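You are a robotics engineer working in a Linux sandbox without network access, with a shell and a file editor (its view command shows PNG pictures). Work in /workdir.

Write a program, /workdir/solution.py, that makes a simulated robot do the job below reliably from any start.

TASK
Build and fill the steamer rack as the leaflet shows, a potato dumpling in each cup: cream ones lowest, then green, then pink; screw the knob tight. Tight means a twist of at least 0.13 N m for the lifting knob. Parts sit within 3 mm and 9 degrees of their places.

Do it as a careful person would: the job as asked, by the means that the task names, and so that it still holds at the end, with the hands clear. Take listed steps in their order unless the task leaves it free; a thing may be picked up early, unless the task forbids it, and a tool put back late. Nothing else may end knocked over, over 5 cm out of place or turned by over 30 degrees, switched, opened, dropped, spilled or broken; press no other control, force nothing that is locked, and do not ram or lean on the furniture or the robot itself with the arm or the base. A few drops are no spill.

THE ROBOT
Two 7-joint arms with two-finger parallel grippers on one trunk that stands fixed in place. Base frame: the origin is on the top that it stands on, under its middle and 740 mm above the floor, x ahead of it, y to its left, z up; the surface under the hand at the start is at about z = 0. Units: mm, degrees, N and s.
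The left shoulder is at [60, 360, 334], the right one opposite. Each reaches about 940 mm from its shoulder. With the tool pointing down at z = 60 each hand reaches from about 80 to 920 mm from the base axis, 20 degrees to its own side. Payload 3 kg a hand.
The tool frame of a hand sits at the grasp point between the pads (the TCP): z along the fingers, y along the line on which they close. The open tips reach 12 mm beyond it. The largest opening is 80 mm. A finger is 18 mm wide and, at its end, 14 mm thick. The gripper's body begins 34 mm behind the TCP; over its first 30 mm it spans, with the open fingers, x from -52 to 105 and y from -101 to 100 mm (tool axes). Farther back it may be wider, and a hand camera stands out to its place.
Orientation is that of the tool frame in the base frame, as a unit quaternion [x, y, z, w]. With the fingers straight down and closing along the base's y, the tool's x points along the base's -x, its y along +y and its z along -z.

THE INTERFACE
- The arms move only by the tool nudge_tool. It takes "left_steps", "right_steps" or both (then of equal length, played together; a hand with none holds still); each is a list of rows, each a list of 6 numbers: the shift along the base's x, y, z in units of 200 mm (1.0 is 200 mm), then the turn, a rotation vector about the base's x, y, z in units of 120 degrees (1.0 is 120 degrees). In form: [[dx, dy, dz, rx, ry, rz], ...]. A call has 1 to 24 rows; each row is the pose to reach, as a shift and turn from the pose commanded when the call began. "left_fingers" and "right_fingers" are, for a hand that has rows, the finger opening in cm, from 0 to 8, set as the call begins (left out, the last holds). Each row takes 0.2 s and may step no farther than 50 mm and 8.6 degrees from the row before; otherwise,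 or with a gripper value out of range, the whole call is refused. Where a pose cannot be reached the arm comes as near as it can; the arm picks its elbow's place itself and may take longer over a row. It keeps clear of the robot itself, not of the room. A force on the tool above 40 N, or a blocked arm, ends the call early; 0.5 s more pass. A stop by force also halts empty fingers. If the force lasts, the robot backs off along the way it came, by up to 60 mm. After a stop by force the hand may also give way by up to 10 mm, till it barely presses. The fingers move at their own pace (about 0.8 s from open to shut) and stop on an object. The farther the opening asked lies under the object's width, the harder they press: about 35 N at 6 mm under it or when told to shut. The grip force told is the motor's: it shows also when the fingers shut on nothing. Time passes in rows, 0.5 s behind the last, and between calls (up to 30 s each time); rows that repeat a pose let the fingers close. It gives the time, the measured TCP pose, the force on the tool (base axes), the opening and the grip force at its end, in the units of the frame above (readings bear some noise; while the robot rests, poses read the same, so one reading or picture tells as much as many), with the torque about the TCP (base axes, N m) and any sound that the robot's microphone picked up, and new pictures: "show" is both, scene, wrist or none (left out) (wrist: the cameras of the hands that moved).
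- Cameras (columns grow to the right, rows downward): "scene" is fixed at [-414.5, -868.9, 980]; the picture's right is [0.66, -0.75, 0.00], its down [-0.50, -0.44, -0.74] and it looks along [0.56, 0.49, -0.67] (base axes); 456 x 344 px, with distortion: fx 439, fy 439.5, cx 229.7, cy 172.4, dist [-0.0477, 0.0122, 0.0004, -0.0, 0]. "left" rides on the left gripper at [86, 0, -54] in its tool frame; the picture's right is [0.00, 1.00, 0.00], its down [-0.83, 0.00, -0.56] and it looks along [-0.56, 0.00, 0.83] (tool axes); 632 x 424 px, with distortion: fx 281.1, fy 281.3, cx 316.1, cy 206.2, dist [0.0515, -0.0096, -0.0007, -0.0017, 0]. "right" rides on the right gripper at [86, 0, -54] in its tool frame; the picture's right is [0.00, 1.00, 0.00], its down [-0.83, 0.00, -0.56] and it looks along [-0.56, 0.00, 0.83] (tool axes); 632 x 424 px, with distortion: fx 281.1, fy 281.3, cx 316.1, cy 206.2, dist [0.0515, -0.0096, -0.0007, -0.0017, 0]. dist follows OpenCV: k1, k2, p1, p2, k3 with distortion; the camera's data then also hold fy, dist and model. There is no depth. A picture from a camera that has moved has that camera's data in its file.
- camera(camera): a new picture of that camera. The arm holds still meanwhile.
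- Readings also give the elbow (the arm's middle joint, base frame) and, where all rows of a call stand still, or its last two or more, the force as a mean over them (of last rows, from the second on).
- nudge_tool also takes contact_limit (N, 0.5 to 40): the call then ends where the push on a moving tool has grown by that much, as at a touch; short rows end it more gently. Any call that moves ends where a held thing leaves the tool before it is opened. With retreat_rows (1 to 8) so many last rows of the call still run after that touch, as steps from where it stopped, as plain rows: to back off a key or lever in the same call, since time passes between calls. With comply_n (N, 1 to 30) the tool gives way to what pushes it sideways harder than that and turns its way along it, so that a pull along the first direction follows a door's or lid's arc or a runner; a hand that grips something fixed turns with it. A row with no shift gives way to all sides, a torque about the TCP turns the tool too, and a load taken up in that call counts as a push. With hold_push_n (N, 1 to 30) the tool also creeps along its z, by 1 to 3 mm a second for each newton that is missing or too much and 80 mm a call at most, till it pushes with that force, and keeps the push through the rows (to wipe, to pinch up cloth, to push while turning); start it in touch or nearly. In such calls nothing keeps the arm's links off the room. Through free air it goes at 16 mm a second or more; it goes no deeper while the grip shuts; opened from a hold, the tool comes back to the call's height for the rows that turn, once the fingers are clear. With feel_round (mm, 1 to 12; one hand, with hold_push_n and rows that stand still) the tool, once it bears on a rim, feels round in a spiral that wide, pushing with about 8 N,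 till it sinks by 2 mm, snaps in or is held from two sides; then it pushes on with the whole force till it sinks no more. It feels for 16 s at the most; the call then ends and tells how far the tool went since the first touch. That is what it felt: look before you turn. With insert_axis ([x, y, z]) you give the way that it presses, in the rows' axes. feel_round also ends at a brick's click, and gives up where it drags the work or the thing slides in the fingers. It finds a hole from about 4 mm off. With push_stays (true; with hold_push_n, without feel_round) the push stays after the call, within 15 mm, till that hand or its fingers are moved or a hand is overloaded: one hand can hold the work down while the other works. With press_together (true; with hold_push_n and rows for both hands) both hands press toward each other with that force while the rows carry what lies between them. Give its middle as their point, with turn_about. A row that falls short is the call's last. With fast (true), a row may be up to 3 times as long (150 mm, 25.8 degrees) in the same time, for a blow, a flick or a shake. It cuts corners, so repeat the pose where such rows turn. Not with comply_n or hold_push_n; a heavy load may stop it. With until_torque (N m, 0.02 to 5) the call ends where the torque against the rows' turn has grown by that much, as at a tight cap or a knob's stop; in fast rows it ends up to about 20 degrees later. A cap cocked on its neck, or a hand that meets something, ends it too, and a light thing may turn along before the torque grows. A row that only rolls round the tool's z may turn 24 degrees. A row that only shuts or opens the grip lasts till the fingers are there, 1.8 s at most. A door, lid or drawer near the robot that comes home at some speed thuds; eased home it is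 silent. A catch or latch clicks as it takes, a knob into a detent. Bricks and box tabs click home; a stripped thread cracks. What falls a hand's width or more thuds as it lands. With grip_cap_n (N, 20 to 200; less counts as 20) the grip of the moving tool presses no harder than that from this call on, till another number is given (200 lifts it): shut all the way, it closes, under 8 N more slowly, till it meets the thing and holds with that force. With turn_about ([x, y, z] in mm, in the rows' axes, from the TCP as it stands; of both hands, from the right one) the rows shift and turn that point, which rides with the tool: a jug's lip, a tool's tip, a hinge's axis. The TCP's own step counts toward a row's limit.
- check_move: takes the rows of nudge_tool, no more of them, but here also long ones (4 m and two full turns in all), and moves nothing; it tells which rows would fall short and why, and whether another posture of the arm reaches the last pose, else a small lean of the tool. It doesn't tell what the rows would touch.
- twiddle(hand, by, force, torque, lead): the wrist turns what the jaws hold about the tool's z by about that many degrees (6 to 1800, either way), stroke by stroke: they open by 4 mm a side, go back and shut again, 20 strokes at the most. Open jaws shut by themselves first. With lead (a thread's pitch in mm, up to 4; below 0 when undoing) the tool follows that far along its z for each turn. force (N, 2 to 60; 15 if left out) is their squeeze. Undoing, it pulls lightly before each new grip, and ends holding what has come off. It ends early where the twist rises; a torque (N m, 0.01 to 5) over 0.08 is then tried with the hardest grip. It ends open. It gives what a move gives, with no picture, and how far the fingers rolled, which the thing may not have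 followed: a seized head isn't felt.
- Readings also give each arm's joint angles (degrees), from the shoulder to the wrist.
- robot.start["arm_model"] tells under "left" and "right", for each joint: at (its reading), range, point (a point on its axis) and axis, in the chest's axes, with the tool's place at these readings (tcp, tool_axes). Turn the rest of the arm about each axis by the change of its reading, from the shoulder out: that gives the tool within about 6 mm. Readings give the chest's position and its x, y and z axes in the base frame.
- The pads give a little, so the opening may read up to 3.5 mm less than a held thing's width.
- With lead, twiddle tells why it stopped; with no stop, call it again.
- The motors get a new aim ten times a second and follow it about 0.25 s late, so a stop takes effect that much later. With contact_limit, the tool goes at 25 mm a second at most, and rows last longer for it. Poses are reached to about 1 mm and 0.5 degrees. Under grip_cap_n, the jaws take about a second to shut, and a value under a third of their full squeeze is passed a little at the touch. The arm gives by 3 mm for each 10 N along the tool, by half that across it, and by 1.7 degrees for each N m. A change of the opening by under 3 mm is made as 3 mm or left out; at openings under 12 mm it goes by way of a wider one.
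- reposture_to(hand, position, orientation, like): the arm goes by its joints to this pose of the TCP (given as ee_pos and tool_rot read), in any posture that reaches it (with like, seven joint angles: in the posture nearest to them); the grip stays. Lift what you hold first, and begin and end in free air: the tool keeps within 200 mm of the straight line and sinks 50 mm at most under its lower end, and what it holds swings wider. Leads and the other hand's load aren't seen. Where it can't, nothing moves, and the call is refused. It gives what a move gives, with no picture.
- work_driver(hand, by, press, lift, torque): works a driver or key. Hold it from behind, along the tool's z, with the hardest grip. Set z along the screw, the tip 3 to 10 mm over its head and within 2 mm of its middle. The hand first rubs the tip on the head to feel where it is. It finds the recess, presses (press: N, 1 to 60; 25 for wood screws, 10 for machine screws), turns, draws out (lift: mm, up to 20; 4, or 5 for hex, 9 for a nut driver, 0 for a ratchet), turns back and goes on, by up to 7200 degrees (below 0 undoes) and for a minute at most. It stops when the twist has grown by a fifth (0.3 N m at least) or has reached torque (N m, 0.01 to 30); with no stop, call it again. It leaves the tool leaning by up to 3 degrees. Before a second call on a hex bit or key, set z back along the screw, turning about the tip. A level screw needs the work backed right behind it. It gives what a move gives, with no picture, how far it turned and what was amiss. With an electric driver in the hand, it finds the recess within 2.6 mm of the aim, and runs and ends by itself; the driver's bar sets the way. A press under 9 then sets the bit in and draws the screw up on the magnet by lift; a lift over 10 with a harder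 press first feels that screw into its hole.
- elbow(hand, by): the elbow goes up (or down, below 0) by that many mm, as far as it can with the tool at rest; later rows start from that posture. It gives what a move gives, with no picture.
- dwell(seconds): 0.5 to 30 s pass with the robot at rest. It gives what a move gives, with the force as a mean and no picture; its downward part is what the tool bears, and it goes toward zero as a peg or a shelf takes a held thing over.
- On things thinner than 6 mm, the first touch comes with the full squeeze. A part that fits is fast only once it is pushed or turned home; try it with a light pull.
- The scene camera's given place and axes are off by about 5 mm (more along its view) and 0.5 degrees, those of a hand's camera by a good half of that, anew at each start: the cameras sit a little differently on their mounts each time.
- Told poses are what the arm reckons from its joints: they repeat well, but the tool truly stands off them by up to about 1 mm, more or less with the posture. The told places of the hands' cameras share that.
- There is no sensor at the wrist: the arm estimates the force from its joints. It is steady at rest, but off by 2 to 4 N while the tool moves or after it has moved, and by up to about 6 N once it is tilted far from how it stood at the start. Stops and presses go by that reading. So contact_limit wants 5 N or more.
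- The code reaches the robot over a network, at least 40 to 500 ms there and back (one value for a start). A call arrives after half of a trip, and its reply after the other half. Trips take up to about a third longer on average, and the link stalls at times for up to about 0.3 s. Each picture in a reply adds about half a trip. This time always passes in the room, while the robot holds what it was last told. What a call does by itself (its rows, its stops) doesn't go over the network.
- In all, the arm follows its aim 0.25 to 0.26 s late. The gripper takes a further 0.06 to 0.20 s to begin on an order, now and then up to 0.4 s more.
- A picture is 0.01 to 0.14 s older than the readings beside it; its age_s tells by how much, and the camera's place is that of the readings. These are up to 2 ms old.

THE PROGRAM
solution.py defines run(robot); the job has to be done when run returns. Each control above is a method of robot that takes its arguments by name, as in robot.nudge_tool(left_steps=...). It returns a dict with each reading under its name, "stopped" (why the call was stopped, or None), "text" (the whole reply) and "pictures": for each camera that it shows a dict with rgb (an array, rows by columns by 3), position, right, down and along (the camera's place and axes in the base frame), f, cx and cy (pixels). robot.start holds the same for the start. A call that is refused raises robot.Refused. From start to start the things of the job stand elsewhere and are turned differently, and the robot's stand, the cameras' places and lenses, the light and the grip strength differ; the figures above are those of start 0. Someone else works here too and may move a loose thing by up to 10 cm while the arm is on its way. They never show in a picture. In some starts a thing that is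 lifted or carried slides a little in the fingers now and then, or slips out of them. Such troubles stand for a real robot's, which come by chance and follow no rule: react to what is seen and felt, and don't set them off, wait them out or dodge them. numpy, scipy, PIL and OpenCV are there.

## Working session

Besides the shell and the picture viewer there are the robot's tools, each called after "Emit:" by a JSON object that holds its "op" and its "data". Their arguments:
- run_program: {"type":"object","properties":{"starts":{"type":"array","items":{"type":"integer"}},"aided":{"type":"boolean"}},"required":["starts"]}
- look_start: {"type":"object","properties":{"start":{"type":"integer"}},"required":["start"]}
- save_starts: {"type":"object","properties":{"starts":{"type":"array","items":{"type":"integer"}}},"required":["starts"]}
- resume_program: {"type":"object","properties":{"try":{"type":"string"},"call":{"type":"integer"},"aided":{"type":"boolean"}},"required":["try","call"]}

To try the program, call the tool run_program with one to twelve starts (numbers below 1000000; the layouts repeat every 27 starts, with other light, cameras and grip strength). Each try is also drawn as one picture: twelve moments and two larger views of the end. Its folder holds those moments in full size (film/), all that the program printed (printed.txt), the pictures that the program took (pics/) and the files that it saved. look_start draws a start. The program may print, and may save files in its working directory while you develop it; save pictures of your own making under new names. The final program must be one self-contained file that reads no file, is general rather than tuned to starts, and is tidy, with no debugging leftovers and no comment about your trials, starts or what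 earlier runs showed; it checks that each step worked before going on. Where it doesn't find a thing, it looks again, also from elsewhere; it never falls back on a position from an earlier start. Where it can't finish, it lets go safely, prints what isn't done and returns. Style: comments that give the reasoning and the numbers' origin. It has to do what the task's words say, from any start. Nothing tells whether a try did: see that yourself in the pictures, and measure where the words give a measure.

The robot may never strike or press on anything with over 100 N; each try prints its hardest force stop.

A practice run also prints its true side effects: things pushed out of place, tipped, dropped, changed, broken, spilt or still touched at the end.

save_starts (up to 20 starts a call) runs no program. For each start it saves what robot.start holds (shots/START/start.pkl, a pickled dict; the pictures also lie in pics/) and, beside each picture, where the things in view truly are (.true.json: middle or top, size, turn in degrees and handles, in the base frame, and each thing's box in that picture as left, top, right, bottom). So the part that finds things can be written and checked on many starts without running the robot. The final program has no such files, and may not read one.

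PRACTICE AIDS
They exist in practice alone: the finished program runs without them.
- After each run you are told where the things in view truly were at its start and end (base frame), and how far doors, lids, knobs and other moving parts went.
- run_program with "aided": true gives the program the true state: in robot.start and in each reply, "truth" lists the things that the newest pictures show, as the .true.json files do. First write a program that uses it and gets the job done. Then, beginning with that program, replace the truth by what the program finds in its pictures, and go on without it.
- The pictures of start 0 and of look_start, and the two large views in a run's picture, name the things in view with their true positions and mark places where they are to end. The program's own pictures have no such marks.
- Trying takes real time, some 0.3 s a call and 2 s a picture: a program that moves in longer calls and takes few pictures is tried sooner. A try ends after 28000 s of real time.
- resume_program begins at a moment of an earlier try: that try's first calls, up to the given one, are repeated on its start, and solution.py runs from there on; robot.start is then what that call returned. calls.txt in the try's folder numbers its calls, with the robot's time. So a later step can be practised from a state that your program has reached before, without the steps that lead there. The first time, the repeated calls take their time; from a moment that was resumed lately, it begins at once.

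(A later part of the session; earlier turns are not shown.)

```bash
cd /workdir; cat src/40_room.py src/50_hand.py src/60_parts.py
```

```text
# ---------------------------------------------------------------- the arm in the room

def finger_boxes(opening):
    """Both fingers as boxes (low and high corner) in the tool's frame: tip, slant, root."""
    boxes = []
    for x, y0, y1, z0, z1 in ((9, 0, 15, -7, 12), (10, 8, 21, -16, -7), (10.5, 11, 27, -36, -16)):
        for side in (1, -1):
            ys = sorted([side * (opening / 2 + y0), side * (opening / 2 + y1)])
            boxes.append([[-x, ys[0], z0], [x, ys[1], z1]])
    return np.array(boxes, float)


def box_corners(low, high):
    return np.where(np.indices((2, 2, 2)).reshape(3, -1).T, high, low)


def prism(outline, y0, y1, step):
    """Points on the mantle of a prism along the tool's y with this outline in x and z."""
    corners = np.array(outline, float)
    rim = np.vstack([np.linspace(a, b, int(np.linalg.norm(b - a) / step) + 1, endpoint=False)
                     for a, b in zip(corners, np.roll(corners, -1, 0))])
    return np.array([[x, y, z] for x, z in rim
                     for y in np.linspace(y0, y1, int((y1 - y0) / step) + 2)])


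# The hand's body in the tool's frame, measured in pictures of it.
HAND_BODY = np.vstack([
    prism([(23, -34), (32, -60), (32, -75), (-32, -75), (-32, -60), (-23, -34)], -101, 101, 7),
    prism([(33, -85), (33, -160), (-33, -160), (-33, -85)], -95, 95, 12),
    prism([(-25, -44), (-25, -84), (-52, -84), (-52, -44)], -16, 16, 7),
    prism([(73, -63), (91.5, -50), (104.5, -69), (86, -82)], -13, 13, 6),
    prism([(31, -84), (73, -66), (80, -76), (31, -94)], -6, 6, 7),
    *[ring(46, z, 36) for z in range(-107, -170, -10)]])


def hand_points(opening):
    fingers = [prism([(low[0], low[2]), (high[0], low[2]), (high[0], high[2]), (low[0], high[2])],
                     low[1], high[1], 6.5) for low, high in finger_boxes(opening)]
    return np.vstack(fingers + [HAND_BODY])


SHOULDER = np.array([60.0, -360.0, 334.0])
LAST_JOINT = np.radians(np.arange(-204, 115, 4.0))


def posture(poses):
    """For each pose: degrees left to the nearest joint limit, the elbow, the wrist, and the
    wrist's axis towards the forearm's side piece.

    The links' lengths and the limits are those of robot.start["arm_model"]. For each angle
    of the last joint the rest follows in closed form; the arm likes its elbow high."""
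    def dot(a, b):
        return (a * b).sum(-1)

    x, y, z = (axes_of(poses)[:, None, :, k] for k in range(3))
    crank = np.sin(LAST_JOINT)[:, None] * y - np.cos(LAST_JOINT)[:, None] * x
    wrist = poses[:, None, :3] - 207 * z - 88 * crank
    span = wrist - SHOULDER
    a, b = 316 * 384 - 82.5 ** 2, 82.5 * (316 + 384)
    with np.errstate(invalid="ignore"):
        q4 = np.arctan2(b, a) + np.arccos((dot(span, span) - 316 ** 2 - 384 ** 2 - 2 * 82.5 ** 2)
                                          / (2 * np.hypot(a, b)))
        along = 316 * np.cos(q4) + 82.5 * np.sin(q4) + 384
        aside = 82.5 * np.cos(q4) - 316 * np.sin(q4) - 82.5
        q6 = (np.arctan2(dot(span, crank), dot(span, z)) % (2 * np.pi)
              - np.arccos(along / np.hypot(dot(span, z), dot(span, crank))))
        forearm = np.cos(q6)[..., None] * z + np.sin(q6)[..., None] * crank
        offset = (span - along[..., None] * forearm) / aside[..., None]
        q2 = np.arccos(np.cos(q4) * forearm[..., 2] - np.sin(q4) * offset[..., 2])
        q5 = np.arccos(np.clip(dot(np.cross(forearm, offset), np.cross(crank, z)), -1, 1))
    q2, q4, q5, q6 = np.degrees([q2, q4, q5, q6])
    slack = np.nan_to_num(np.min([99 - q2, 174 - q4, 164 - q5, q6 + 33, 179 - q6], 0), nan=-90)
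    elbow = np.nan_to_num(wrist - 384 * forearm + 82.5 * offset)
    rows, best = np.arange(len(poses)), (elbow[..., 2] + 40 * np.minimum(slack, 6)).argmax(1)
    # A limit that is only avoided by swinging the elbow far down counts as reached.
    sunk = elbow[..., 2].max(1) - elbow[rows, best, 2]
    spare = np.minimum(slack[rows, best], (110 - sunk) / 10)
    # The last joint's range, as a yaw from the direction in which the arm reaches.
    turn = poses[:, 3] - bearing(poses[:, :3] - SHOULDER)
    return (np.min([spare, turn + 115, 195 - turn], 0), elbow[rows, best], wrist[rows, best],
            np.cross(crank, z)[rows, best])


class Room:
    """What the arm has to miss: upright columns (x, y, radius, top) and the leaning leaflet.
    As nothing overhangs, a pose that is clear can be reached and left straight from above."""

    def __init__(self, columns, leaflet, shunned=()):
        # The bases of both arms, and the foot and the pole of the mast between them.
        robot = [[60, -360, 85, 400], [60, 360, 95, 700], [0, 0, 85, 125], [-10, 0, 30, 900]]
        self.columns = np.array([*robot, *columns], float)
        self.leaflet, self.shunned = leaflet, shunned

    def gap(self, points, enough, own_base=True):
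        """Each point's distance from the nearest obstacle but the table, up to `enough`."""
        gap = np.full(len(points), float(enough))
        low, high = points.min(0) - enough, points.max(0) + enough
        for x, y, radius, top in self.columns[0 if own_base else 1:]:
            if top > low[2] and low[0] - radius < x < high[0] + radius \
                    and low[1] - radius < y < high[1] + radius:
                side, over = np.hypot(points[:, 0] - x, points[:, 1] - y) - radius, points[:, 2] - top
                gap = np.minimum(gap, np.where((side > 0) & (over > 0), np.hypot(side, over),
                                               np.maximum(side, over)))
        if self.leaflet is not None:
            # It leans back by 30 degrees or more and is under 300 mm high.
            middle, back, half = self.leaflet
            behind, along = (points - middle) @ back, (points - middle) @ np.cross(UP, back)
            gap = np.minimum(gap, np.max([0.5 * points[:, 2] - 0.87 * behind, abs(along) - half,
                                          points[:, 2] - 300], 0))
        return gap

    def clearance(self, poses, points, enough=12.0):
        """For each pose, the least gap of these points of the tool's frame and of the forearm;
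        far below zero where the arm does not reach."""
        out = np.full(len(poses), -99.0)
        if not len(poses):
            return out
        spare, elbows, wrists, sides = posture(poses)
        for k in np.flatnonzero(spare > 0.5):
            axes = axes_of(poses[k])
            # Wrist and forearm as balls of 62 mm; the side piece stands out to 130 mm.
            neck = poses[k, :3] - np.outer([190, 230], axes[:, 2])
            forearm = np.linspace(wrists[k], elbows[k], 9)[:5]
            links = np.vstack([neck, forearm, forearm + 35 * sides[k], forearm + 70 * sides[k]])
            # Where the wrist is sideways is less sure than where the hand is, so its gap counts less.
            arm = (self.gap(links, 62 + 4 * enough, own_base=False).min() - 62) / 4
            out[k] = min(arm, links[:, 2].min() - 62,
                         self.gap(points @ axes.T + poses[k, :3], enough).min())
        return out


YAWS = np.arange(-170, 270, 5.0)


def poses_for(point, held, yaws, pitch):
    """The poses at these yaws that bring the tool frame's point `held` to `point`."""
    poses = np.array([pose(point, yaw, pitch) for yaw in yaws])
    poses[:, :3] -= axes_of(poses) @ held
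    return poses


def best_of(poses, room, points, rise, enough=12.0):
    """The pose with the widest margin, and that margin: the lesser of the clearance in mm and
    the degrees that the joints have to spare, there and up to `rise` above it."""
    spare = np.min([posture(lifted(poses, dz))[0] for dz in np.linspace(0, rise, 4)], 0)
    clearance = np.full(len(poses), -99.0)
    clearance[spare > 0] = room.clearance(poses[spare > 0], points, enough)
    margin = np.minimum(clearance, spare)
    # A pose like one that has failed is tried again only where nothing else will do.
    for failed in room.shunned:
        alike = (abs(poses - failed) < [20, 20, 70, 18, 8, 20]).all(1)
        margin[alike] = np.minimum(margin[alike], 2.1 + margin[alike] / 100)
    turn = poses[:, 3] - bearing(poses[:, :3] - SHOULDER)
    best = np.argmax(margin + (clearance + spare) / 8 - abs(turn - 30) / 150)
    return poses[best], margin[best]
# ---------------------------------------------------------------- moving the hand

NO_LOAD = np.zeros((0, 3))
# A pose high above everything, and the joint angles with which the arm stands there at ease.
HOME, HOME_JOINTS = pose([450, -330, 400], 20, -20), [5, -10, 0, 130, 0, 80, 0]


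def steps_along(waypoints, stride):
    """Poses after the first waypoint, at most `stride` mm and 8 degrees apart."""
    steps = []
    for a, b in zip(waypoints, waypoints[1:]):
        count = max(np.linalg.norm((b - a)[:3]) / stride, np.linalg.norm((b - a)[3:]) / 8)
        steps.extend(np.linspace(a, b, int(np.ceil(count)) + 1)[1:])
    return np.array(steps or waypoints[-1:])


def rows_for(start, poses):
    """The poses as rows of nudge_tool."""
    turns = Rotation.from_matrix(axes_of(poses) @ axes_of(start).T).as_rotvec(degrees=True)
    # Past half a revolution the turn goes on, and does not swing round the other way.
    for before, turn in zip(turns, turns[1:]):
        if np.linalg.norm(turn - before) > 180:
            turn *= 1 - 360 / np.linalg.norm(turn)
    return np.hstack([(poses[:, :3] - start[:3]) / 200, turns / 120]).tolist()


class Hand:
    """One of the hands: its moves, its grip and its camera."""

    def __init__(self, robot, side):
        self.robot, self.side = robot, side
        # Corrections to what the robot tells: the camera's place, and the point of the tool's
        # frame at which the calibrated camera sees the pads meet.
        self.mount, self.between_pads = np.zeros(6), np.zeros(3)
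        self.pose = np.zeros(6)
        self.note(robot.start)
        picture = robot.start["pictures"][side]
        to_camera = camera_axes(picture).T
        self.tool_in_camera = (to_camera @ (self.pose[:3] - picture["position"]),
                               to_camera @ axes_of(self.pose))

    def note(self, reply):
        """Takes in the readings of a reply."""
        axes = Rotation.from_quat(reply[self.side + "_tool_rot"]).as_matrix()
        self.pose = pose_from(reply[self.side + "_ee_pos"], axes, self.pose[3])
        self.opening, self.grip = reply[self.side + "_width"], reply[self.side + "_grasp_force"]
        self.force = np.array(reply[self.side + "_wrist_force"])
        self.elbow, self.joints = reply[self.side + "_elbow"], reply[self.side + "_joint angles"]
        return reply

    def nudge(self, poses, opening=None, **options):
        """One call through these poses; tells why it was stopped, if it was."""
        rows = {self.side + "_steps": rows_for(self.pose, np.array(poses))}
        if opening is not None:
            rows[self.side + "_fingers"] = float(np.clip(opening / 10, 0, 8))
        reply = self.note(self.robot.nudge_tool(**rows, **options))
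        return reply["stopped"] or ("the arm touched something" if "leant" in reply["text"] else None)

    def follow(self, waypoints, stride=45.0, **options):
        """Goes through the waypoints and comes to rest; tells why it was stopped, if it was."""
        steps = steps_along([self.pose, *waypoints], stride)
        steps = np.vstack([steps, steps[-1], steps[-1]])
        # Twenty rows keep the turn of a call under half a revolution.
        for part in np.array_split(steps, int(np.ceil(len(steps) / 20))):
            stopped = self.nudge(part, **options)
            if stopped:
                return stopped
            if np.linalg.norm((part[-1] - self.pose)[:3]) > 6 or abs(part[-1] - self.pose)[3:].max() > 4:
                return "out of reach"
        return None

    def go(self, *waypoints, **options):
        stopped = self.follow(waypoints, **options)
        if stopped:
            raise Trouble(f"a move was cut short: {stopped}")

    def shift(self, offsets, **options):
        """One call of plain shifts. Turns by tenths of a degree would only wind up the
        friction in the wrist, so fine moves leave them out."""
        return self.nudge([self.pose + np.r_[offset, 0, 0, 0] for offset in offsets], **options)

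    def point(self, held):
        """Where this point of the tool's frame is now."""
        return self.pose[:3] + axes_of(self.pose) @ held

    def centre(self, held, goal, within):
        """Brings a point of the tool's frame to the goal. The joints stick and slip by
        up to a millimetre, so this takes some tries."""
        for _ in range(8):
            miss = goal - self.point(held)
            if np.hypot(*miss[:2]) < within and abs(miss[2]) < 1.0:
                break
            self.shift([0.8 * miss] * 3)

    def feel_down(self, depth, limit=6.0):
        """Goes slowly down by up to `depth`; tells whether it met something."""
        count = min(int(depth / 2) + 1, 22)
        stopped = self.shift(np.outer(np.minimum(np.arange(1, count + 2), count), -UP * depth / count),
                             contact_limit=limit)
        if stopped and "force" not in stopped:
            raise Trouble(f"a move was cut short: {stopped}")
        return bool(stopped)

    def fingers(self, opening):
        self.nudge([self.pose] * 3, opening=opening)

    def look(self):
        picture = self.robot.camera(camera=self.side)["pictures"][self.side]
        return View(picture, self.mount, self.tool_in_camera, self.opening)

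    def aimed_at(self, point, distance, yaw, pitch):
        """The pose whose camera has this point in the middle of its picture."""
        shift, axes = self.tool_in_camera
        return poses_for(point, axes.T @ (distance * UP - shift), [yaw], pitch)[0]

    def reaches(self, waypoints):
        """Whether the arm, as it stands, can follow the waypoints without meeting itself."""
        steps = steps_along([self.pose, *waypoints], 20)
        steps = steps[np.unique(np.linspace(0, len(steps) - 1, 24).round().astype(int))]
        reply = self.robot.check_move(**{self.side + "_steps": rows_for(self.pose, steps)})
        return "fall short" not in reply["text"]

    def raise_elbow(self):
        """The elbow tends to sink sideways, which takes the wrist off the planned way."""
        if posture(self.pose[None])[1][0, 2] - self.elbow[2] > 15:
            self.note(self.robot.elbow(hand=self.side, by=300))

    def unwind(self, room):
        """The first and third joints can wind up against each other till one meets its limit."""
        if abs(self.joints[2]) > 50:
            self.travel(HOME, room)
            self.note(self.robot.reposture_to(
                hand=self.side, position=HOME[:3].tolist(), like=HOME_JOINTS,
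                orientation=Rotation.from_matrix(axes_of(HOME)).as_quat().tolist()))

    def ways_to(self, goal, room, load, margin, spare):
        """Ways to the goal, the lowest first, that keep the hand and its load `margin` clear of
        everything and the joints `spare` degrees off their limits, but for the first stretch
        straight up and the last one straight down."""
        points = np.vstack([hand_points(self.opening), load])

        def is_clear(poses):
            # Above 42 mm they also miss a loose thing that has been moved unseen.
            lowest = poses[:, 2] + (axes_of(poses)[:, 2] @ points.T).min(1)
            clear = (lowest >= 42) & (posture(poses)[0] >= spare)
            clear[clear] = room.clearance(poses[clear], points, margin + 1) >= margin
            return clear

        def clear_above(q):
            poses = (lifted(q, dz) for dz in range(0, 300, 10))
            return next((above for above in poses if is_clear(above[None])[0]), None)

        def raised(q, z, out):
            return pose(at_height(q, z) + out * heading(bearing(q[:3] - SHOULDER)), *q[3:])

        first, last = clear_above(self.pose), clear_above(goal)
        if first is None or last is None:
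            return
        # A bulge keeps the elbow off its limits: outward near the shoulder, inward far from it.
        bulges = [(0, 0, 0)] + [(a * size, size, b * size) for size in (70, -70, 140, -140)
                                for a, b in ((0, 0), (1, 0), (0, 1))]
        for top, outs in product(np.arange(max(first[2], last[2]), 520, 30), bulges):
            way = [first, *(raised(q, top, out)
                            for q, out in zip((first, (first + last) / 2, last), outs)), last]
            steps = steps_along(way, 20)
            if is_clear(steps[::4]).all() and is_clear(steps).all():
                yield way

    def travel(self, goal, room, load=NO_LOAD, onward=0.0):
        """Goes to the goal by a way that also lets it go `onward` straight down from there."""
        self.raise_elbow()
        for margin, spare in ((15, 5), (10, 3), (6, 0.6), (3, 0.6)):
            for way in islice(self.ways_to(goal, room, load, margin, spare), 6):
                if self.reaches(way + [lifted(goal, -onward)]):
                    for leg in (way, [goal]) if way[-1][2] > goal[2] else (way,):
                        self.go(*leg, stride=28.0 if len(load) else 45.0)
                        self.raise_elbow()
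                    return
        raise Trouble("there is no clear way")
# ---------------------------------------------------------------- what is where

# Each kind of thing as columns: radius and height.
SHAPES = {"tray": [(TRAY_R, CUP_TOP), (HUB_R, HUB_TOP)], "lid": [(LID_R, PLATE), (HUB_R, LID_TOP)],
          "tube": [(TUBE_R, TUBE_H)], "knob": [(KNOB_R, KNOB_H)],
          **{colour: [(DUMPLING_R, 22), (17, 26), (11, DUMPLING_H)] for colour in COLOURS}}


class Thing:
    """A loose part: its kind, the middle of its underside and its yaw."""

    def __init__(self, kind, at, yaw=0.0):
        self.kind, self.at, self.yaw = kind, at, yaw

    def columns(self):
        return [[*self.at[:2], radius, self.at[2] + top] for radius, top in SHAPES[self.kind]]


class Rack:
    """The foot and what sits on its post."""

    def __init__(self):
        self.post, self.yaw = None, 0.0
        self.parts = []
        # The top tray: its turn from the post's yaw and which of its cups are filled.
        self.twist, self.filled = 0.0, set()
        self.tight = False

    @property
    def seat(self):
        """The height at which the next part comes to rest."""
        return COLLAR_TOP + sum(SHAPES[kind][-1][1] for kind in self.parts)

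    @property
    def floor(self):
        """The height of the top tray's underside."""
        return COLLAR_TOP + STOREY * (self.parts.count("tray") - 1)

    @property
    def colour(self):
        """The colour that belongs on the top tray."""
        return COLOURS[self.parts.count("tray") - 1]

    @property
    def next(self):
        """The kind of thing that the leaflet asks for next; None when all is done."""
        if self.parts[-1:] == ["tube"] and len(self.filled) < 4:
            return self.colour
        return None if self.tight else (STACK + ["twist"])[len(self.parts)]

    @property
    def rims(self):
        """Radius and height of the disc that is the rack's outline from above, and of the
        next one, which may be on already."""
        rims = {"top": (TRAY_R, self.floor + PLATE) if self.parts else (FOOT_R, FOOT_RIM)}
        return {**rims, "next": (TRAY_R, self.seat + PLATE)} if self.next == "tray" else rims

    def lacks(self, kind):
        """How many things of this kind have yet to go onto the rack."""
        if kind not in COLOURS:
            return STACK.count(kind) - self.parts.count(kind)
        ahead = COLOURS.index(kind) + 1 - self.parts.count("tray")
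        return 4 - len(self.filled) if ahead == 0 else 4 * (ahead > 0)

    def stands_well(self, leeway):
        """Whether all four cups can be filled. A cup that points at the shoulder cannot, so
        a face of the post has to; and nearer than 340 mm the elbow is at its end."""
        return (abs(apart(self.post, SHOULDER) - 380) < 40 * leeway
                and abs(wrap(self.yaw - bearing(self.post - SHOULDER), 90)) < 10 * leeway)

    def cups(self):
        return at_height(self.post, self.floor) + CUPS @ spin(self.yaw + self.twist).T

    def move_to(self, post, yaw):
        self.post, self.yaw = post, self.yaw + wrap(yaw - self.yaw, 90)

    def columns(self):
        middle = list(self.post[:2])
        corners = self.post + ring(POST_HALF, 0, 4) @ spin(self.yaw + 45).T
        columns = [middle + [3, POST_TOP], middle + [POST_HALF, POST_SHOULDER + 1],
                   middle + [HUB_R, self.seat], middle + [FOOT_R, FOOT_RIM + 6],
                   *[[*corner[:2], 2.1, POST_SHOULDER + 1] for corner in corners]]
        if self.parts:
            columns.append(middle + [TRAY_R, self.floor + CUP_TOP])
            for cup in self.cups()[sorted(self.filled)]:
                columns += Thing(COLOURS[0], cup + (PLATE + 1) * UP).columns()
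        if "lid" in self.parts:
            columns.append(middle + [LID_R, LID_RIM])
        if "knob" in self.parts:
            columns.append(middle + [KNOB_R, POST_TOP + KNOB_H])
        return columns


class Hold:
    """How a part sits in the hand: the middle of its underside and its axes in the tool's frame."""

    def __init__(self, thing, tcp, tool_axes, at, axes):
        self.thing = thing
        self.at, self.axes = tool_axes.T @ (at - tcp), tool_axes.T @ axes

    @property
    def middle(self):
        return self.at + self.axes[:, 2] * SHAPES[self.thing.kind][-1][1] / 2

    def seen_from(self, view):
        """The part's place and axes in the room when this picture was taken."""
        return view.tcp + view.tool_axes @ self.at, view.tool_axes @ self.axes

    def carry(self, point, part_yaw, yaw_near):
        """The hand's pose that has the part level at this point and yaw."""
        axes = spin(part_yaw) @ self.axes.T
        return pose_from(point - axes @ self.at, axes, yaw_near)

    def poses(self, point, part_yaws):
        """All such poses, also those that differ by a full turn of the wrist."""
        poses = np.array([self.carry(point, part_yaw, near) for part_yaw in part_yaws
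                          for near in (0, 110)])
        return np.unique(poses.round(3), axis=0)

    def points(self):
        rings = [ring(share * radius, z, int(share * radius) + 4) for share in (0.2, 0.6, 1)
                 for radius, top in SHAPES[self.thing.kind] for z in (0, top)]
        return np.vstack(rings) @ self.axes.T + self.at


def name_of(kind):
    return kind + " dumpling" if kind in COLOURS else kind.replace("twist", "knob's tightening")
```

```bash
cd /workdir; cat src/30_find.py
```

```text
# ---------------------------------------------------------------- finding things
# Tints counted from the table's blue: steel has a warmth of 0.15 to 0.4, wood and
# dumplings over 0.5. Greenness is about -0.04 for wood, 0 for steel, 0.09 for cream,
# 0.47 for green and -0.43 for pink dumplings.

def on_table(point):
    """Whether this lies ahead of the robot's bases and between the side walls."""
    return 60 < point[0] < 720 and -780 < point[1] < 420


def not_table(view, table):
    """1 where a pixel shows anything but the table; NaN behind the fingers."""
    warmth = view.tints(table)[..., 0]
    glare = view.log.min(2) > np.log(235)
    return np.where(view.free > 0, (warmth > 0.1) | glare, np.nan).astype(np.float32)


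def ring_mean(image, inner, outer):
    """Mean of the known pixels in a ring round each pixel, and the share that is known."""
    r = np.hypot(*(np.indices((2 * int(outer) + 3,) * 2) - int(outer) - 1))
    kernel = ((r >= inner) & (r <= outer)).astype(np.float32)
    kernel /= kernel.sum()
    known = cv2.filter2D(np.isfinite(image).astype(np.float32), -1, kernel,
                         borderType=cv2.BORDER_CONSTANT)
    total = cv2.filter2D(np.nan_to_num(image), -1, kernel, borderType=cv2.BORDER_CONSTANT)
    return total / np.maximum(known, 1e-3), known


def peaks(score, least, spacing):
    """Rows and columns of the local maxima over `least`, the best first."""
    score = np.nan_to_num(score, nan=-9).astype(np.float32)
    tops = np.argwhere((score >= cv2.dilate(score, np.ones((5, 5)))) & (score > least))
    kept = []
    for top in sorted(tops, key=lambda t: -score[tuple(t)]):
        if all(np.hypot(*(top - k)) > spacing for k in kept):
            kept.append(top)
    return [tuple(k) for k in kept]


def vertex(before, at, after):
    """Where the parabola through three samples peaks, from the middle one."""
    return np.clip((before - after) / np.minimum(2 * (before - 2 * at + after), -1e-9), -1, 1)


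def below_camera(view, z):
    """Middle and half width of the square at height z that the picture covers best."""
    middle = view.on_level(view.K[:2, 2], z)[0]
    return middle, min(1.1 * np.linalg.norm(middle - view.eye), 480)


def edge_points(view, image, points, normals, reach):
    """Slides each point along its normal to where the image rises most steeply.
    Returns the moved points of those that met an edge."""
    steps = np.linspace(-reach, reach, 41)
    line = points[:, None] + steps[:, None] * normals[:, None]
    values = cv2.GaussianBlur(look_up(image, view.project(line)), (7, 1), 1.2)
    rise = np.nan_to_num(np.gradient(values, axis=1))
    rows, k = np.arange(len(points)), rise[:, 1:-1].argmax(1) + 1
    best = rise[rows, k]
    shift = steps[k] + vertex(rise[rows, k - 1], best, rise[rows, k + 1]) * reach / 20
    met = view.sees(line).all(1) & (best > 0.3 * np.median(best)) & (abs(shift) < 0.9 * reach)
    return (points + shift[:, None] * normals)[met], met


def fit_circle(view, image, centre, radius, reach):
    """The level circle near the given one across which the image rises outwards:
    its centre, its radius and the share of its outline that agrees."""
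    normals = ring(1, 0, 72)
    centre, share = np.array(centre, float), 0.0
    for span in (reach, reach * 0.6):
        found, _ = edge_points(view, image, centre + radius * normals, normals, span)
        if len(found) < 18:
            return centre, radius, 0.0
        fit = least_squares(lambda x: np.hypot(*(found[:, :2] - x[:2]).T) - x[2],
                            [*centre[:2], radius], loss="cauchy", f_scale=reach / 12)
        centre[:2], radius = fit.x[:2], fit.x[2]
        share = np.sum(abs(fit.fun) < reach / 5) / len(normals)
    return centre, radius, share


def find_discs(view, table, kinds, least=0.62):
    """Discs against the table's blue. `kinds` maps a name to the radius and height of its
    rim; the result lists (name, centre), the clearest first."""
    step, found = 1.5, []
    steel = not_table(view, table) * (view.tints(table)[..., 0] < 0.55)
    for name, (radius, z) in kinds.items():
        flat, points = view.flat(steel, *below_camera(view, z), step)
        inner, known = ring_mean(flat, (radius - 5) / step, radius / step)
        outer, _ = ring_mean(flat, (radius + 2.5) / step, (radius + 7) / step)
        score = np.where(known > 0.7, inner - outer, 0)
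        found += [(score[k], name, points[k]) for k in peaks(score, least, 60 / step)]
    kept = []
    for _, name, centre in sorted(found, key=lambda disc: -disc[0]):
        if all(apart(centre, other) > 50 for _, other in kept):
            kept.append((name, centre))
    return kept


def colour_masks(tints):
    warmth, green = tints[..., 0], tints[..., 1]
    return {"cream": (warmth > 0.48) & (green > 0.025) & (green < 0.22),
            "green": (warmth > 0.4) & (green > 0.22), "pink": (warmth > 0.4) & (green < -0.22)}


def find_dumplings(view, table, support=None):
    """Colour and middle of the underside of each dumpling. Unless `support` tells the height
    that they lie on, it is the table's where that shows round them, and else the board's."""
    tints, solid, found = view.tints(table), not_table(view, table), []
    for colour, mask in colour_masks(tints).items():
        mask = cv2.morphologyEx((mask & (view.free > 0)).astype(np.uint8), cv2.MORPH_OPEN,
                                disc_kernel(7))
        depth = cv2.distanceTransform(mask, cv2.DIST_L2, 5)
        for row, column in peaks(depth, 5, 10):
            z = support
            if z is None:
                around = [column, row] + ring(1.45 * depth[row, column], 0, 36)[:, :2]
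                z = 0.0 if np.sum(look_up(solid, around) < 0.5) > 14 else BOARD_TOP
            guess = view.on_level([column, row], z + DUMPLING_H / 2)[0]
            radius = depth[row, column] * np.linalg.norm(guess - view.eye) / view.K[0, 0]
            if (10 < radius < 30 and on_table(guess)
                    and all(apart(guess, other) > 15 for _, other in found)):
                middle = fit_dumpling(view, tints, guess, colour)
                if middle is not None and all(apart(middle, other) > 15 for _, other in found):
                    found.append((colour, at_height(middle, z)))
    return found


def fit_dumpling(view, tints, guess, colour):
    """The middle of a dumpling of this colour near the guess and at its height, or None.
    Stretched in z it is a ball, which the rays through its outline touch."""
    stretch, middle = np.array([1, 1, 2 * DUMPLING_R / DUMPLING_H]), guess

    def misses(x, rays):
        to_middle = (at_height(x, guess[2]) - view.eye) * stretch
        return np.linalg.norm(np.cross(rays, to_middle), axis=1) - x[2]

    for reach in (9.0, 5.0, 3.5):
        core = np.median(look_up(tints, view.project(middle + ring(7, 0, 12)), 0), axis=0)
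        # Neither shade nor a neighbour's reflection has quite the colour of its core.
        unlike = cv2.magnitude(tints[..., 0] - float(core[0]), 3 * (tints[..., 1] - float(core[1])))
        across = np.linalg.svd([(middle - view.eye) * stretch])[2][1:]
        normals = ring(1, 0, 48)[:, :2] @ across / stretch
        outline, _ = edge_points(view, unlike, middle + (DUMPLING_R - 0.5) * normals, normals, reach)
        if len(outline) < 10 or not colour_masks(core)[colour]:
            return None
        rays = (outline - view.eye) * stretch
        fit = least_squares(misses, [*middle[:2], DUMPLING_R], loss="cauchy", f_scale=reach / 7,
                            args=[rays / np.linalg.norm(rays, axis=1, keepdims=True)])
        middle = at_height(fit.x, guess[2])
    beyond = look_up(unlike, view.project(middle + 1.2 * (outline - middle)))
    is_round = np.sum((abs(fit.fun) < 1.3) & (beyond > 0.17)) > max(0.55 * len(outline), 11)
    return middle if is_round and 0.8 < fit.x[2] / DUMPLING_R < 1.15 else None


def find_tubes(view, middle, half):
    """Centres of tube ends that face up in this level square: a dark bore in a bright ring."""
    grey, points = view.flat(np.where(view.free > 0, view.grey, np.nan), middle, half, 1.0)
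    bore, known = ring_mean(grey, 0, 4.5)
    smooth = blur(grey, 0.8)
    rim = np.sort([np.roll(smooth, np.round(d[:2]).astype(int), (0, 1))
                   for d in ring(9.3, 0, 16)], axis=0)[1]
    found = []
    for k in peaks(np.where(known > 0.95, rim - bore, 0), 0.4, 15):
        centre, radius, share = fit_circle(view, view.light, points[k], TUBE_BORE, 3.0)
        if share > 0.7 and abs(radius - TUBE_BORE) < 1.3:
            found.append(centre)
    return found


def fit_tube(view, top):
    """Middle of a standing tube's upper end within 6 mm of this point, or None."""
    end, clearness = fit_rings(view, top, (TUBE_BORE, TUBE_R), 6)
    bore, wall = (look_up(view.grey, view.project(end + ring(r, 0, 24))) for r in (4.5, 9.4))
    say('   rings', end - top, clearness, np.percentile(wall, 20) - np.median(bore))
    if clearness < 1.5 or np.percentile(wall, 20) - np.median(bore) < 0.2:
        return None
    return view.on_level(view.project(end), top[2])[0]


def tube_shows(view, top, way):
    """Whether the post passes through a tube's end at this point. Seen from the side `way`,
    square to a face of the post, the bore shows as a dark gap right and left of it."""
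    contrasts = []
    for side in heading(way + np.array([90, -90])):
        grey = look_up(view.grey, view.project(top + np.arange(4.5, 11.1, 0.25)[:, None] * side))
        contrasts.append(grey[-11:].max() - grey[:12].min())
    say('   contrasts', np.array(contrasts), way)
    return min(contrasts) > 0.45


def find_knobs(view, table):
    """Centres of the tops of black, knob-sized lumps with the bare table round them."""
    step = 1.5
    square = (*below_camera(view, KNOB_H - 5), step)
    grey, points = view.flat(np.where(view.free > 0, view.grey, np.nan), *square)
    solid, _ = view.flat(not_table(view, table), *square)
    warmth, _ = view.flat(view.tints(table)[..., 0], *square)
    core, known = ring_mean(grey, 0, 13 / step)
    spread = np.sqrt(abs(ring_mean(grey ** 2, 0, 13 / step)[0] - core ** 2))
    around, known_around = ring_mean(grey, 26 / step, 32 / step)
    likely = ((known > 0.95) & (known_around > 0.5) & (spread < 0.3)
              & (ring_mean(solid, 26 / step, 32 / step)[0] < 0.5)
              & (ring_mean(solid, 0, 13 / step)[0] > 0.6)
              & (ring_mean(warmth, 0, 13 / step)[0] < 0.45))
    found = []
    for k in peaks(np.where(likely, around - core, 0), 0.45, 30 / step):
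        centre, radius, share = fit_circle(view, view.grey, at_height(points[k], KNOB_H - 1),
                                           KNOB_R, 7.0)
        if share > 0.5 and abs(radius - KNOB_R) < 3:
            found.append(centre)
    return found


def fit_neck(view, guess):
    """Middle of the knob's underside, from the arc of its round, black neck that faces
    a slanting camera; or None."""
    normals = heading(bearing(view.eye - guess) + np.linspace(-32, 32, 17))
    found, _ = edge_points(view, view.grey, guess + NECK_R * normals, normals, 6.0)
    if len(found) < 11:
        return None
    fit = least_squares(lambda x: np.hypot(*(found[:, :2] - x).T) - NECK_R, guess[:2],
                        loss="cauchy", f_scale=0.2)
    middle = at_height(fit.x, guess[2])
    inside, outside = (np.median(look_up(view.grey, view.project(middle + r * normals)))
                       for r in (NECK_R - 2, NECK_R + 3))
    return middle if np.median(abs(fit.fun)) < 0.3 and outside - inside > 0.25 else None


def knob_gap(view, post):
    """How far the knob stands above its seat, or None if there is none on the stud. Seen from
    the side, its black head overhangs the neck and stands out against the bright lid."""
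    offsets = np.outer([1, -1], np.linspace(13, 15, 5)).reshape(-1, 1)
    seated = at_height(post, KNOB_SEAT + 7.5) + offsets * heading(bearing(view.eye - post) + 90)
    found, _ = edge_points(view, view.grey, seated + 3 * UP, np.tile(-UP, (10, 1)), 10.0)
    if len(found) < 8:
        return None
    above, below = (np.median(look_up(view.grey, view.project(found + dz * UP))) for dz in (4, -4))
    say('   gap', found[:, 2] - seated[0, 2], below - above)
    return found[:, 2].mean() - seated[0, 2] if below - above > 0.5 else None


def find_leaflet(views, table):
    """Middle, backward direction and half width of the leaflet's lower edge, or None.
    It is the first long stretch of paper that is met on the way out from the robot."""
    step, middle = 3.0, np.array([500.0, -200.0, 0.0])
    flats = [view.flat(not_table(view, table), middle, 480, step) for view in views]
    votes, points = np.array([flat for flat, _ in flats]), flats[0][1]
    paper = np.nansum(votes, 0) > 0.99 * np.isfinite(votes).sum(0)
    unseen = np.isnan(votes).all(0)
    # No part is as much as 200 mm long.
    wide = cv2.morphologyEx((paper | unseen).astype(np.uint8), cv2.MORPH_OPEN,
                            np.ones((9, int(200 / step))), borderValue=0) & paper
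    wide[points[..., 0] < middle[0]] = 0
    columns = np.flatnonzero(wide.any(0))
    edge = points[wide.argmax(0)[columns], columns]
    best = None
    for angle in np.arange(-30, 30.1, 0.5) if len(edge) else ():
        depth = edge @ heading(angle)
        agree = abs(depth - depth[:, None]) < 4
        on_line = agree[agree.sum(1).argmax()]
        if best is None or on_line.sum() > len(best[1]):
            best = heading(angle), edge[on_line]
    if best is None or len(best[1]) < 120 / step:
        return None
    # Its ends are where the table shows again behind that line.
    back, edge = best
    along, inside = np.arange(-600, 600, 5.0), edge[len(edge) // 2]
    probes = inside + 25 * back + along[:, None] * np.cross(UP, back)
    bare = np.any([look_up(not_table(view, table), view.project(probes)) < 0.5 for view in views], 0)
    ends = along[bare & (along < 0)].max(initial=-600), along[bare & (along > 0)].min(initial=600)
    return inside + np.mean(ends) * np.cross(UP, back), back, np.ptp(ends) / 2


CUPS = CUP_AT * heading(np.arange(4) * 90.0 + 45)
CUP_DOTS = np.vstack([[0, 0, 0], ring(8.0, 0, 4), ring(15.2, 0, 12)])
TRAY_DOTS = (CUPS[:, None] + CUP_DOTS).reshape(-1, 3) + DOT_Z * UP


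def find_dots(view, origin, axes):
    """The perforations round a tray's guessed pose, as points in the plane of its dots."""
    step = 0.4
    grey, points = view.flat(view.grey, origin + axes[:, 2] * DOT_Z, 100, step, axes)
    smooth = blur(grey, 1.0 / step)
    xx, yy, xy = (cv2.Sobel(smooth, -1, *order, scale=0.25 / step ** 2)
                  for order in ((2, 0), (0, 2), (1, 1)))
    # A dot curves up in every direction; an edge or a groove does not.
    dip = np.nan_to_num((xx + yy) / 2 - np.hypot((xx - yy) / 2, xy))
    top = (dip >= cv2.dilate(dip, np.ones((9, 9)))) & (dip > 0.03)
    i, j = np.nonzero(top[1:-1, 1:-1])
    i, j = i + 1, j + 1
    bowl = np.nan_to_num(xx + yy)
    di = vertex(bowl[i - 1, j], bowl[i, j], bowl[i + 1, j])
    dj = vertex(bowl[i, j - 1], bowl[i, j], bowl[i, j + 1])
    dots = points[i, j] + step * (di[:, None] * axes[:, 0] + dj[:, None] * axes[:, 1])
    return dots[view.sees(dots)] if len(dots) else dots


def cup_centres(dots):
    """The dots that have four others evenly round them and a ring of more beyond."""
    if len(dots) < 17:
        return np.zeros((0, 3))
    distance, index = cKDTree(dots).query(dots, 17)
    inner = distance[:, 1:5].mean(1)
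    lopsided = np.linalg.norm(dots[index[:, 1:5]].mean(1) - dots, axis=1)
    outer = (abs(distance[:, 5:] / inner[:, None] - 1.9) < 0.25).sum(1)
    return dots[(abs(inner - 8) < 2) & (lopsided < 0.7) & (outer >= 8)
                & (np.ptp(distance[:, 1:5], axis=1) < 2)]


class TrayFit:
    """A tray's pose (the middle of its underside and its axes) from its perforations."""

    def __init__(self, origin, axes):
        self.origin, self.axes = np.array(origin, float), axes
        self.model = self.pixels = np.zeros((0, 3))

    @property
    def yaw(self):
        return bearing(self.axes[:, 0])

    @property
    def tilt(self):
        return np.degrees(np.arccos(min(self.axes[2, 2], 1.0)))

    def solve(self, view, model, pixels, level=False):
        def placed(x):
            return self.origin + x[:3], turned(x[3:]) @ self.axes

        def misses(x):
            origin, axes = placed(x)
            stay = x[[2, 3, 4]] * (3.0 if level else 0.02)
            return np.r_[(view.project(model @ axes.T + origin) - pixels).ravel(), stay]

        self.origin, self.axes = placed(least_squares(misses, np.zeros(6), loss="soft_l1",
                                                      f_scale=0.5).x)

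    def refine(self, view, level=False):
        """From a pose that is right within 3 mm; tells how many dots agree."""
        for tolerance in (3.2, 1.5, 0.7):
            dots = find_dots(view, self.origin, self.axes)
            if len(dots) < 10:
                return 0
            distance, index = cKDTree(dots).query(TRAY_DOTS @ self.axes.T + self.origin)
            near = distance < tolerance
            if near.sum() < 10:
                return 0
            self.model, self.pixels = TRAY_DOTS[near], view.project(dots[index[near]])
            self.solve(view, self.model, self.pixels, level)
            # The 17 dots of one cup are too close together to tell the tilt.
            level = near.sum() < 22
        return len(self.model)


def fit_tray(view, origin, axes, least=24):
    """The tray within some 20 mm and 20 degrees of tilt of this pose, or None.
    One empty cup has to show whole, and at least so many dots in all."""
    dots = find_dots(view, origin, axes)
    centres = cup_centres(dots)
    local = (centres - origin) @ axes
    keep = abs(np.hypot(local[:, 0], local[:, 1]) - CUP_AT) < 24
    centres, local = centres[keep], local[keep]
    if not 1 <= len(centres) <= 4:
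        return None
    # A cup's four inner dots lie along the tray's axes; the tray looks the same every 90 degrees.
    inner = dots[cKDTree(dots).query(centres, 5)[1][:, 1:]] - centres[:, None]
    turn = np.angle(np.exp(4j * np.radians(bearing(inner @ axes))).sum(), deg=True) / 4
    which = cKDTree(CUPS @ spin(turn).T).query(local)[1]
    if len(set(which)) < len(which):
        return None
    axes = axes @ spin(turn)
    tray = TrayFit(np.mean(centres - (CUPS[which] + DOT_Z * UP) @ axes.T, axis=0), axes)
    if len(centres) > 1:
        tray.solve(view, CUPS[which] + DOT_Z * UP, view.project(centres))
    return tray if tray.refine(view, level=len(centres) < 2) >= least else None


def fit_cup(view, middle, yaw):
    """A cup's middle, known within 3.5 mm, from the few dots that show beside a held dumpling;
    the given one if they are too few."""
    model = middle + CUP_DOTS @ spin(yaw).T + DOT_Z * UP
    shifts = (find_dots(view, middle, np.eye(3))[:, None] - model).reshape(-1, 3)
    shifts = shifts[np.linalg.norm(shifts, axis=1) < 3.5]
    agree = max(np.linalg.norm(shifts[:, None] - shifts, axis=2) < 0.6, key=np.sum, default=[])
    say('   low dots', np.sum(agree), shifts[agree].mean(0) if np.sum(agree) else None)
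    return middle + shifts[agree].mean(0) if np.sum(agree) >= 3 else middle


def calibrate(views, trays, mount):
    """The camera's mount that makes several views of one tray on the table agree."""
    first = trays[0]
    quarters = [np.round((t.yaw - first.yaw) / 90) * 90 for t in trays]

    def misses(x):
        out = []
        for k, (view, tray) in enumerate(zip(views, trays)):
            # The arm's own pose is good to some 0.3 mm and 0.05 degrees from view to view.
            slack = x[10 + 6 * k:16 + 6 * k]
            view.remount(x[:6] + slack)
            points = tray.model @ spin(x[9] + quarters[k]).T + x[6:9]
            out += [(view.project(points) - tray.pixels).ravel() / 0.2,
                    slack / [0.3, 0.3, 0.3, 0.05, 0.05, 0.05]]
        return np.concatenate(out + [[x[8] / 0.5]])

    start = np.r_[mount, first.origin[:2], 0, first.yaw, np.zeros(6 * len(views))]
    fit = least_squares(misses, start, loss="soft_l1")
    for view in views:
        view.remount(fit.x[:6])
    return fit.x[:6], np.abs(fit.x[10:].reshape(-1, 6)[:, :3]).max()


def fit_square(views, centre, outlines, play):
    """Centre and yaw of concentric level squares, given as (half side, height), whose edges
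    show best within `play` of this point; and how much they stand out from other yaws."""
    step, half = 0.1, 12.0
    sides = np.repeat(np.arange(4) * 90.0, 9)
    along = np.tile(np.linspace(-0.85, 0.85, 9), 4)[:, None]
    slopes = [(size, np.dstack(np.gradient(blur(np.nan_to_num(
        view.flat(view.light, at_height(centre, z), half, step)[0]), 2.0))))
              for size, z in outlines for view in views]

    def strength(shifts, yaw):
        normals, total = heading(yaw + sides)[:, :2], 0
        for size, slope in slopes:
            edge = size * (normals + along * heading(yaw + sides + 90)[:, :2])
            at = (shifts[:, None] + edge + half) / step
            across = (look_up(slope, at[..., ::-1], 0) * normals).sum(-1)
            rooted = np.sign(across) * np.sqrt(abs(across))
            total = total + abs(rooted.reshape(len(shifts), 4, -1).mean(2)).sum(1)
        return total

    grid = np.stack(np.meshgrid(*[np.linspace(-1, 1, 9)] * 2), -1).reshape(-1, 2)
    shift, yaws, typical = np.zeros(2), np.arange(0, 90, 2.0), None
    for span in (play, play / 4):
        scores = np.array([strength(shift + span * grid, yaw) for yaw in yaws])
        turn, place = np.unravel_index(scores.argmax(), scores.shape)
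        shift, yaw = shift + span * grid[place], yaws[turn]
        typical, yaws = typical or np.median(scores.max(1)), yaw + np.arange(-3, 3.1, 0.2)
    return centre + at_height(shift, 0), yaw, scores.max() / typical


def fit_rings(view, centre, radii, play):
    """Centre of concentric level circles whose edges show best within `play` of this point,
    whatever lies behind them; and how much they stand out. Their size tells their height."""
    step = max(radii) / 80
    half = 1.2 * max(radii) + play
    flat = blur(np.nan_to_num(view.flat(view.log, centre, half, step)[0]), 1.5)
    slopes, normals = np.gradient(flat, axis=(0, 1)), ring(1, 0, 60)[:, :2]

    def strength(shifts, size):
        total = 0
        for radius in radii:
            at = (shifts[:, None] + size * radius * normals + half)[..., ::-1] / step
            across = sum(look_up(slopes[k], at, 0) * normals[:, k, None] for k in (0, 1))
            total = total + np.sqrt(np.linalg.norm(across, axis=2)).mean(1)
        return total

    grid = np.stack(np.meshgrid(*[np.linspace(-1, 1, 21)] * 2), -1).reshape(-1, 2)
    shift, size, typical = np.zeros(2), 1.0, None
    for span, growth in ((play, 0.08), (play / 8, 0.02)):
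        sizes = size + growth * np.linspace(-1, 1, 11)
        scores = np.array([strength(shift + span * grid, s) for s in sizes])
        which, place = np.unravel_index(scores.argmax(), scores.shape)
        shift, size, typical = shift + span * grid[place], sizes[which], typical or np.median(scores)
    return view.eye + (centre + at_height(shift, 0) - view.eye) / size, scores.max() / typical


def fit_hole(view, centre):
    """Centre and yaw of the dark square hole near this point of a hub's top, or None."""
    grey, points = view.flat(view.grey, centre, 26, 0.4)
    inner, outer = ring_mean(grey, 0, 5 / 0.4)[0], ring_mean(grey, 8.5 / 0.4, 11.5 / 0.4)[0]
    for k in peaks(outer - inner, 0.3, 20)[:2]:
        place, yaw, clearness = fit_square([view], points[k], [(HOLE_HALF, centre[2])], 2.4)
        if clearness > 1.15:
            return place, yaw
    return None


def find_studs(view, guess, reach):
    """Where the stud's face may be, within reach of the guess: a light disc in a dark chamfer."""
    step = 0.2
    grey, points = view.flat(view.grey, at_height(guess, POST_TOP), reach + 3, step)
    face, known = ring_mean(grey, 0, 1.5 / step)
    smooth = blur(grey, 1.0)
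    chamfer = np.sort([np.roll(smooth, np.round(d[:2] / step).astype(int), (0, 1))
                       for d in ring(2.45, 0, 16)], axis=0)[10]
    found = []
    for k in peaks(np.where(known > 0.95, face - chamfer, 0), 0.03, 3 / step)[:8]:
        centre, radius, share = fit_circle(view, -view.light, points[k], STUD_FACE_R, 0.9)
        if share > 0.5 and abs(radius - STUD_FACE_R) < 0.4 and apart(centre, guess) < reach:
            found.append(centre)
    return found


def post_edges(yaw, lowest):
    """The edges of the post's top as pairs of ends. The square's chamfer is 1.4 mm wide and
    2.5 mm high; long edges come in halves, since what lies behind them may change."""
    squares = [ring(half * np.sqrt(2), z, 4) @ spin(yaw + 45).T for half, z in (
        (POST_HALF, lowest), (POST_HALF, POST_SHOULDER - 1), (POST_HALF - 1.4, POST_SHOULDER + 1.5))]
    long = [squares[:2]] + [(square, np.roll(square, 1, 0)) for square in squares[1:]]
    halves = [(end, (a + b) / 2) for a, b in long for end in (a, b)]
    face = ring(STUD_FACE_R, POST_TOP, 8)
    return np.vstack([np.stack(pair, 1)
                      for pair in halves + [squares[1:], (face, np.roll(face, 1, 0))]])


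def post_strength(view, centres, yaws, lowest):
    """For each yaw and centre, how well the post's edges show."""
    du, dv = np.gradient(blur(view.log, 1.0), axis=(1, 0))
    scores = []
    for yaw in yaws:
        edges = post_edges(yaw, lowest)
        middles, eye = edges.mean(1), view.eye - centres.mean(0)
        sight = (middles + np.linspace(0.02, 0.5, 49)[:, None, None] * (eye - middles)) @ spin(yaw)
        x, y, z = np.moveaxis(abs(sight), 2, 0)
        hidden = (((np.maximum(x, y) < POST_HALF - 0.2) & (z < POST_SHOULDER - 1))
                  | ((np.hypot(x, y) < 3.3) & (z < POST_TOP - 1))).any(0)
        a, b = np.moveaxis(view.project(centres[:, None, None] + edges[~hidden]), 2, 0)
        way = (b - a) / np.linalg.norm(b - a, axis=2, keepdims=True)
        across = np.mean([look_up(du, uv, 0) * way[..., 1:] - look_up(dv, uv, 0) * way[..., :1]
                          for uv in np.linspace(a, b, 11)[1::2]], axis=0)
        scores.append(np.sqrt(np.linalg.norm(across, axis=2)).mean(1))
    return np.array(scores)


def fit_post(views, guess, seat):
    """Place and yaw of the post within 8 mm of the guess, from views of its top from several
    sides, or None. Only the true post is seen in the same place from two of them."""
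    centre, yaws = at_height(guess, 0), np.arange(0, 90, 5.0)
    for span, count in ((8.0, 33), (0.5, 11)):
        steps = np.linspace(-span, span, count)
        centres = centre + np.stack(np.meshgrid(steps, steps, [0]), -1).reshape(-1, 3)
        scores = np.array([post_strength(view, centres, yaws, max(seat + 2, 140)) for view in views])
        turn, place = np.unravel_index(scores.sum(0).argmax(), scores.shape[1:])
        centre, yaw = centres[place], yaws[turn]
        alone = np.linalg.norm(centres[scores[:, turn].argmax(1)] - centre, axis=1)
        if np.sum(alone < 0.8) < 2:
            return None
        yaws = yaw + np.arange(-3, 3.1, 0.5)
    # The long, clear edges that face a camera give the truest yaw.
    along = np.linspace(-3.6, 3.6, 15)
    for _ in range(2):
        slants = []
        for view, side in product(views, yaw + np.arange(4) * 90):
            if abs(wrap(bearing(view.eye - centre) - side)) < 68:
                edge = (at_height(centre, POST_SHOULDER - 1) + (POST_HALF - 0.1) * heading(side)
                        + along[:, None] * heading(side + 90))
                found, met = edge_points(view, -view.light, edge, heading(np.full(15, side)), 0.9)
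                if met.sum() > 11:
                    slants.append(-np.polyfit(along[met], (found - centre) @ heading(side), 1)[0])
        yaw += np.degrees(np.median(slants)) if slants else 0
    return centre, yaw
```

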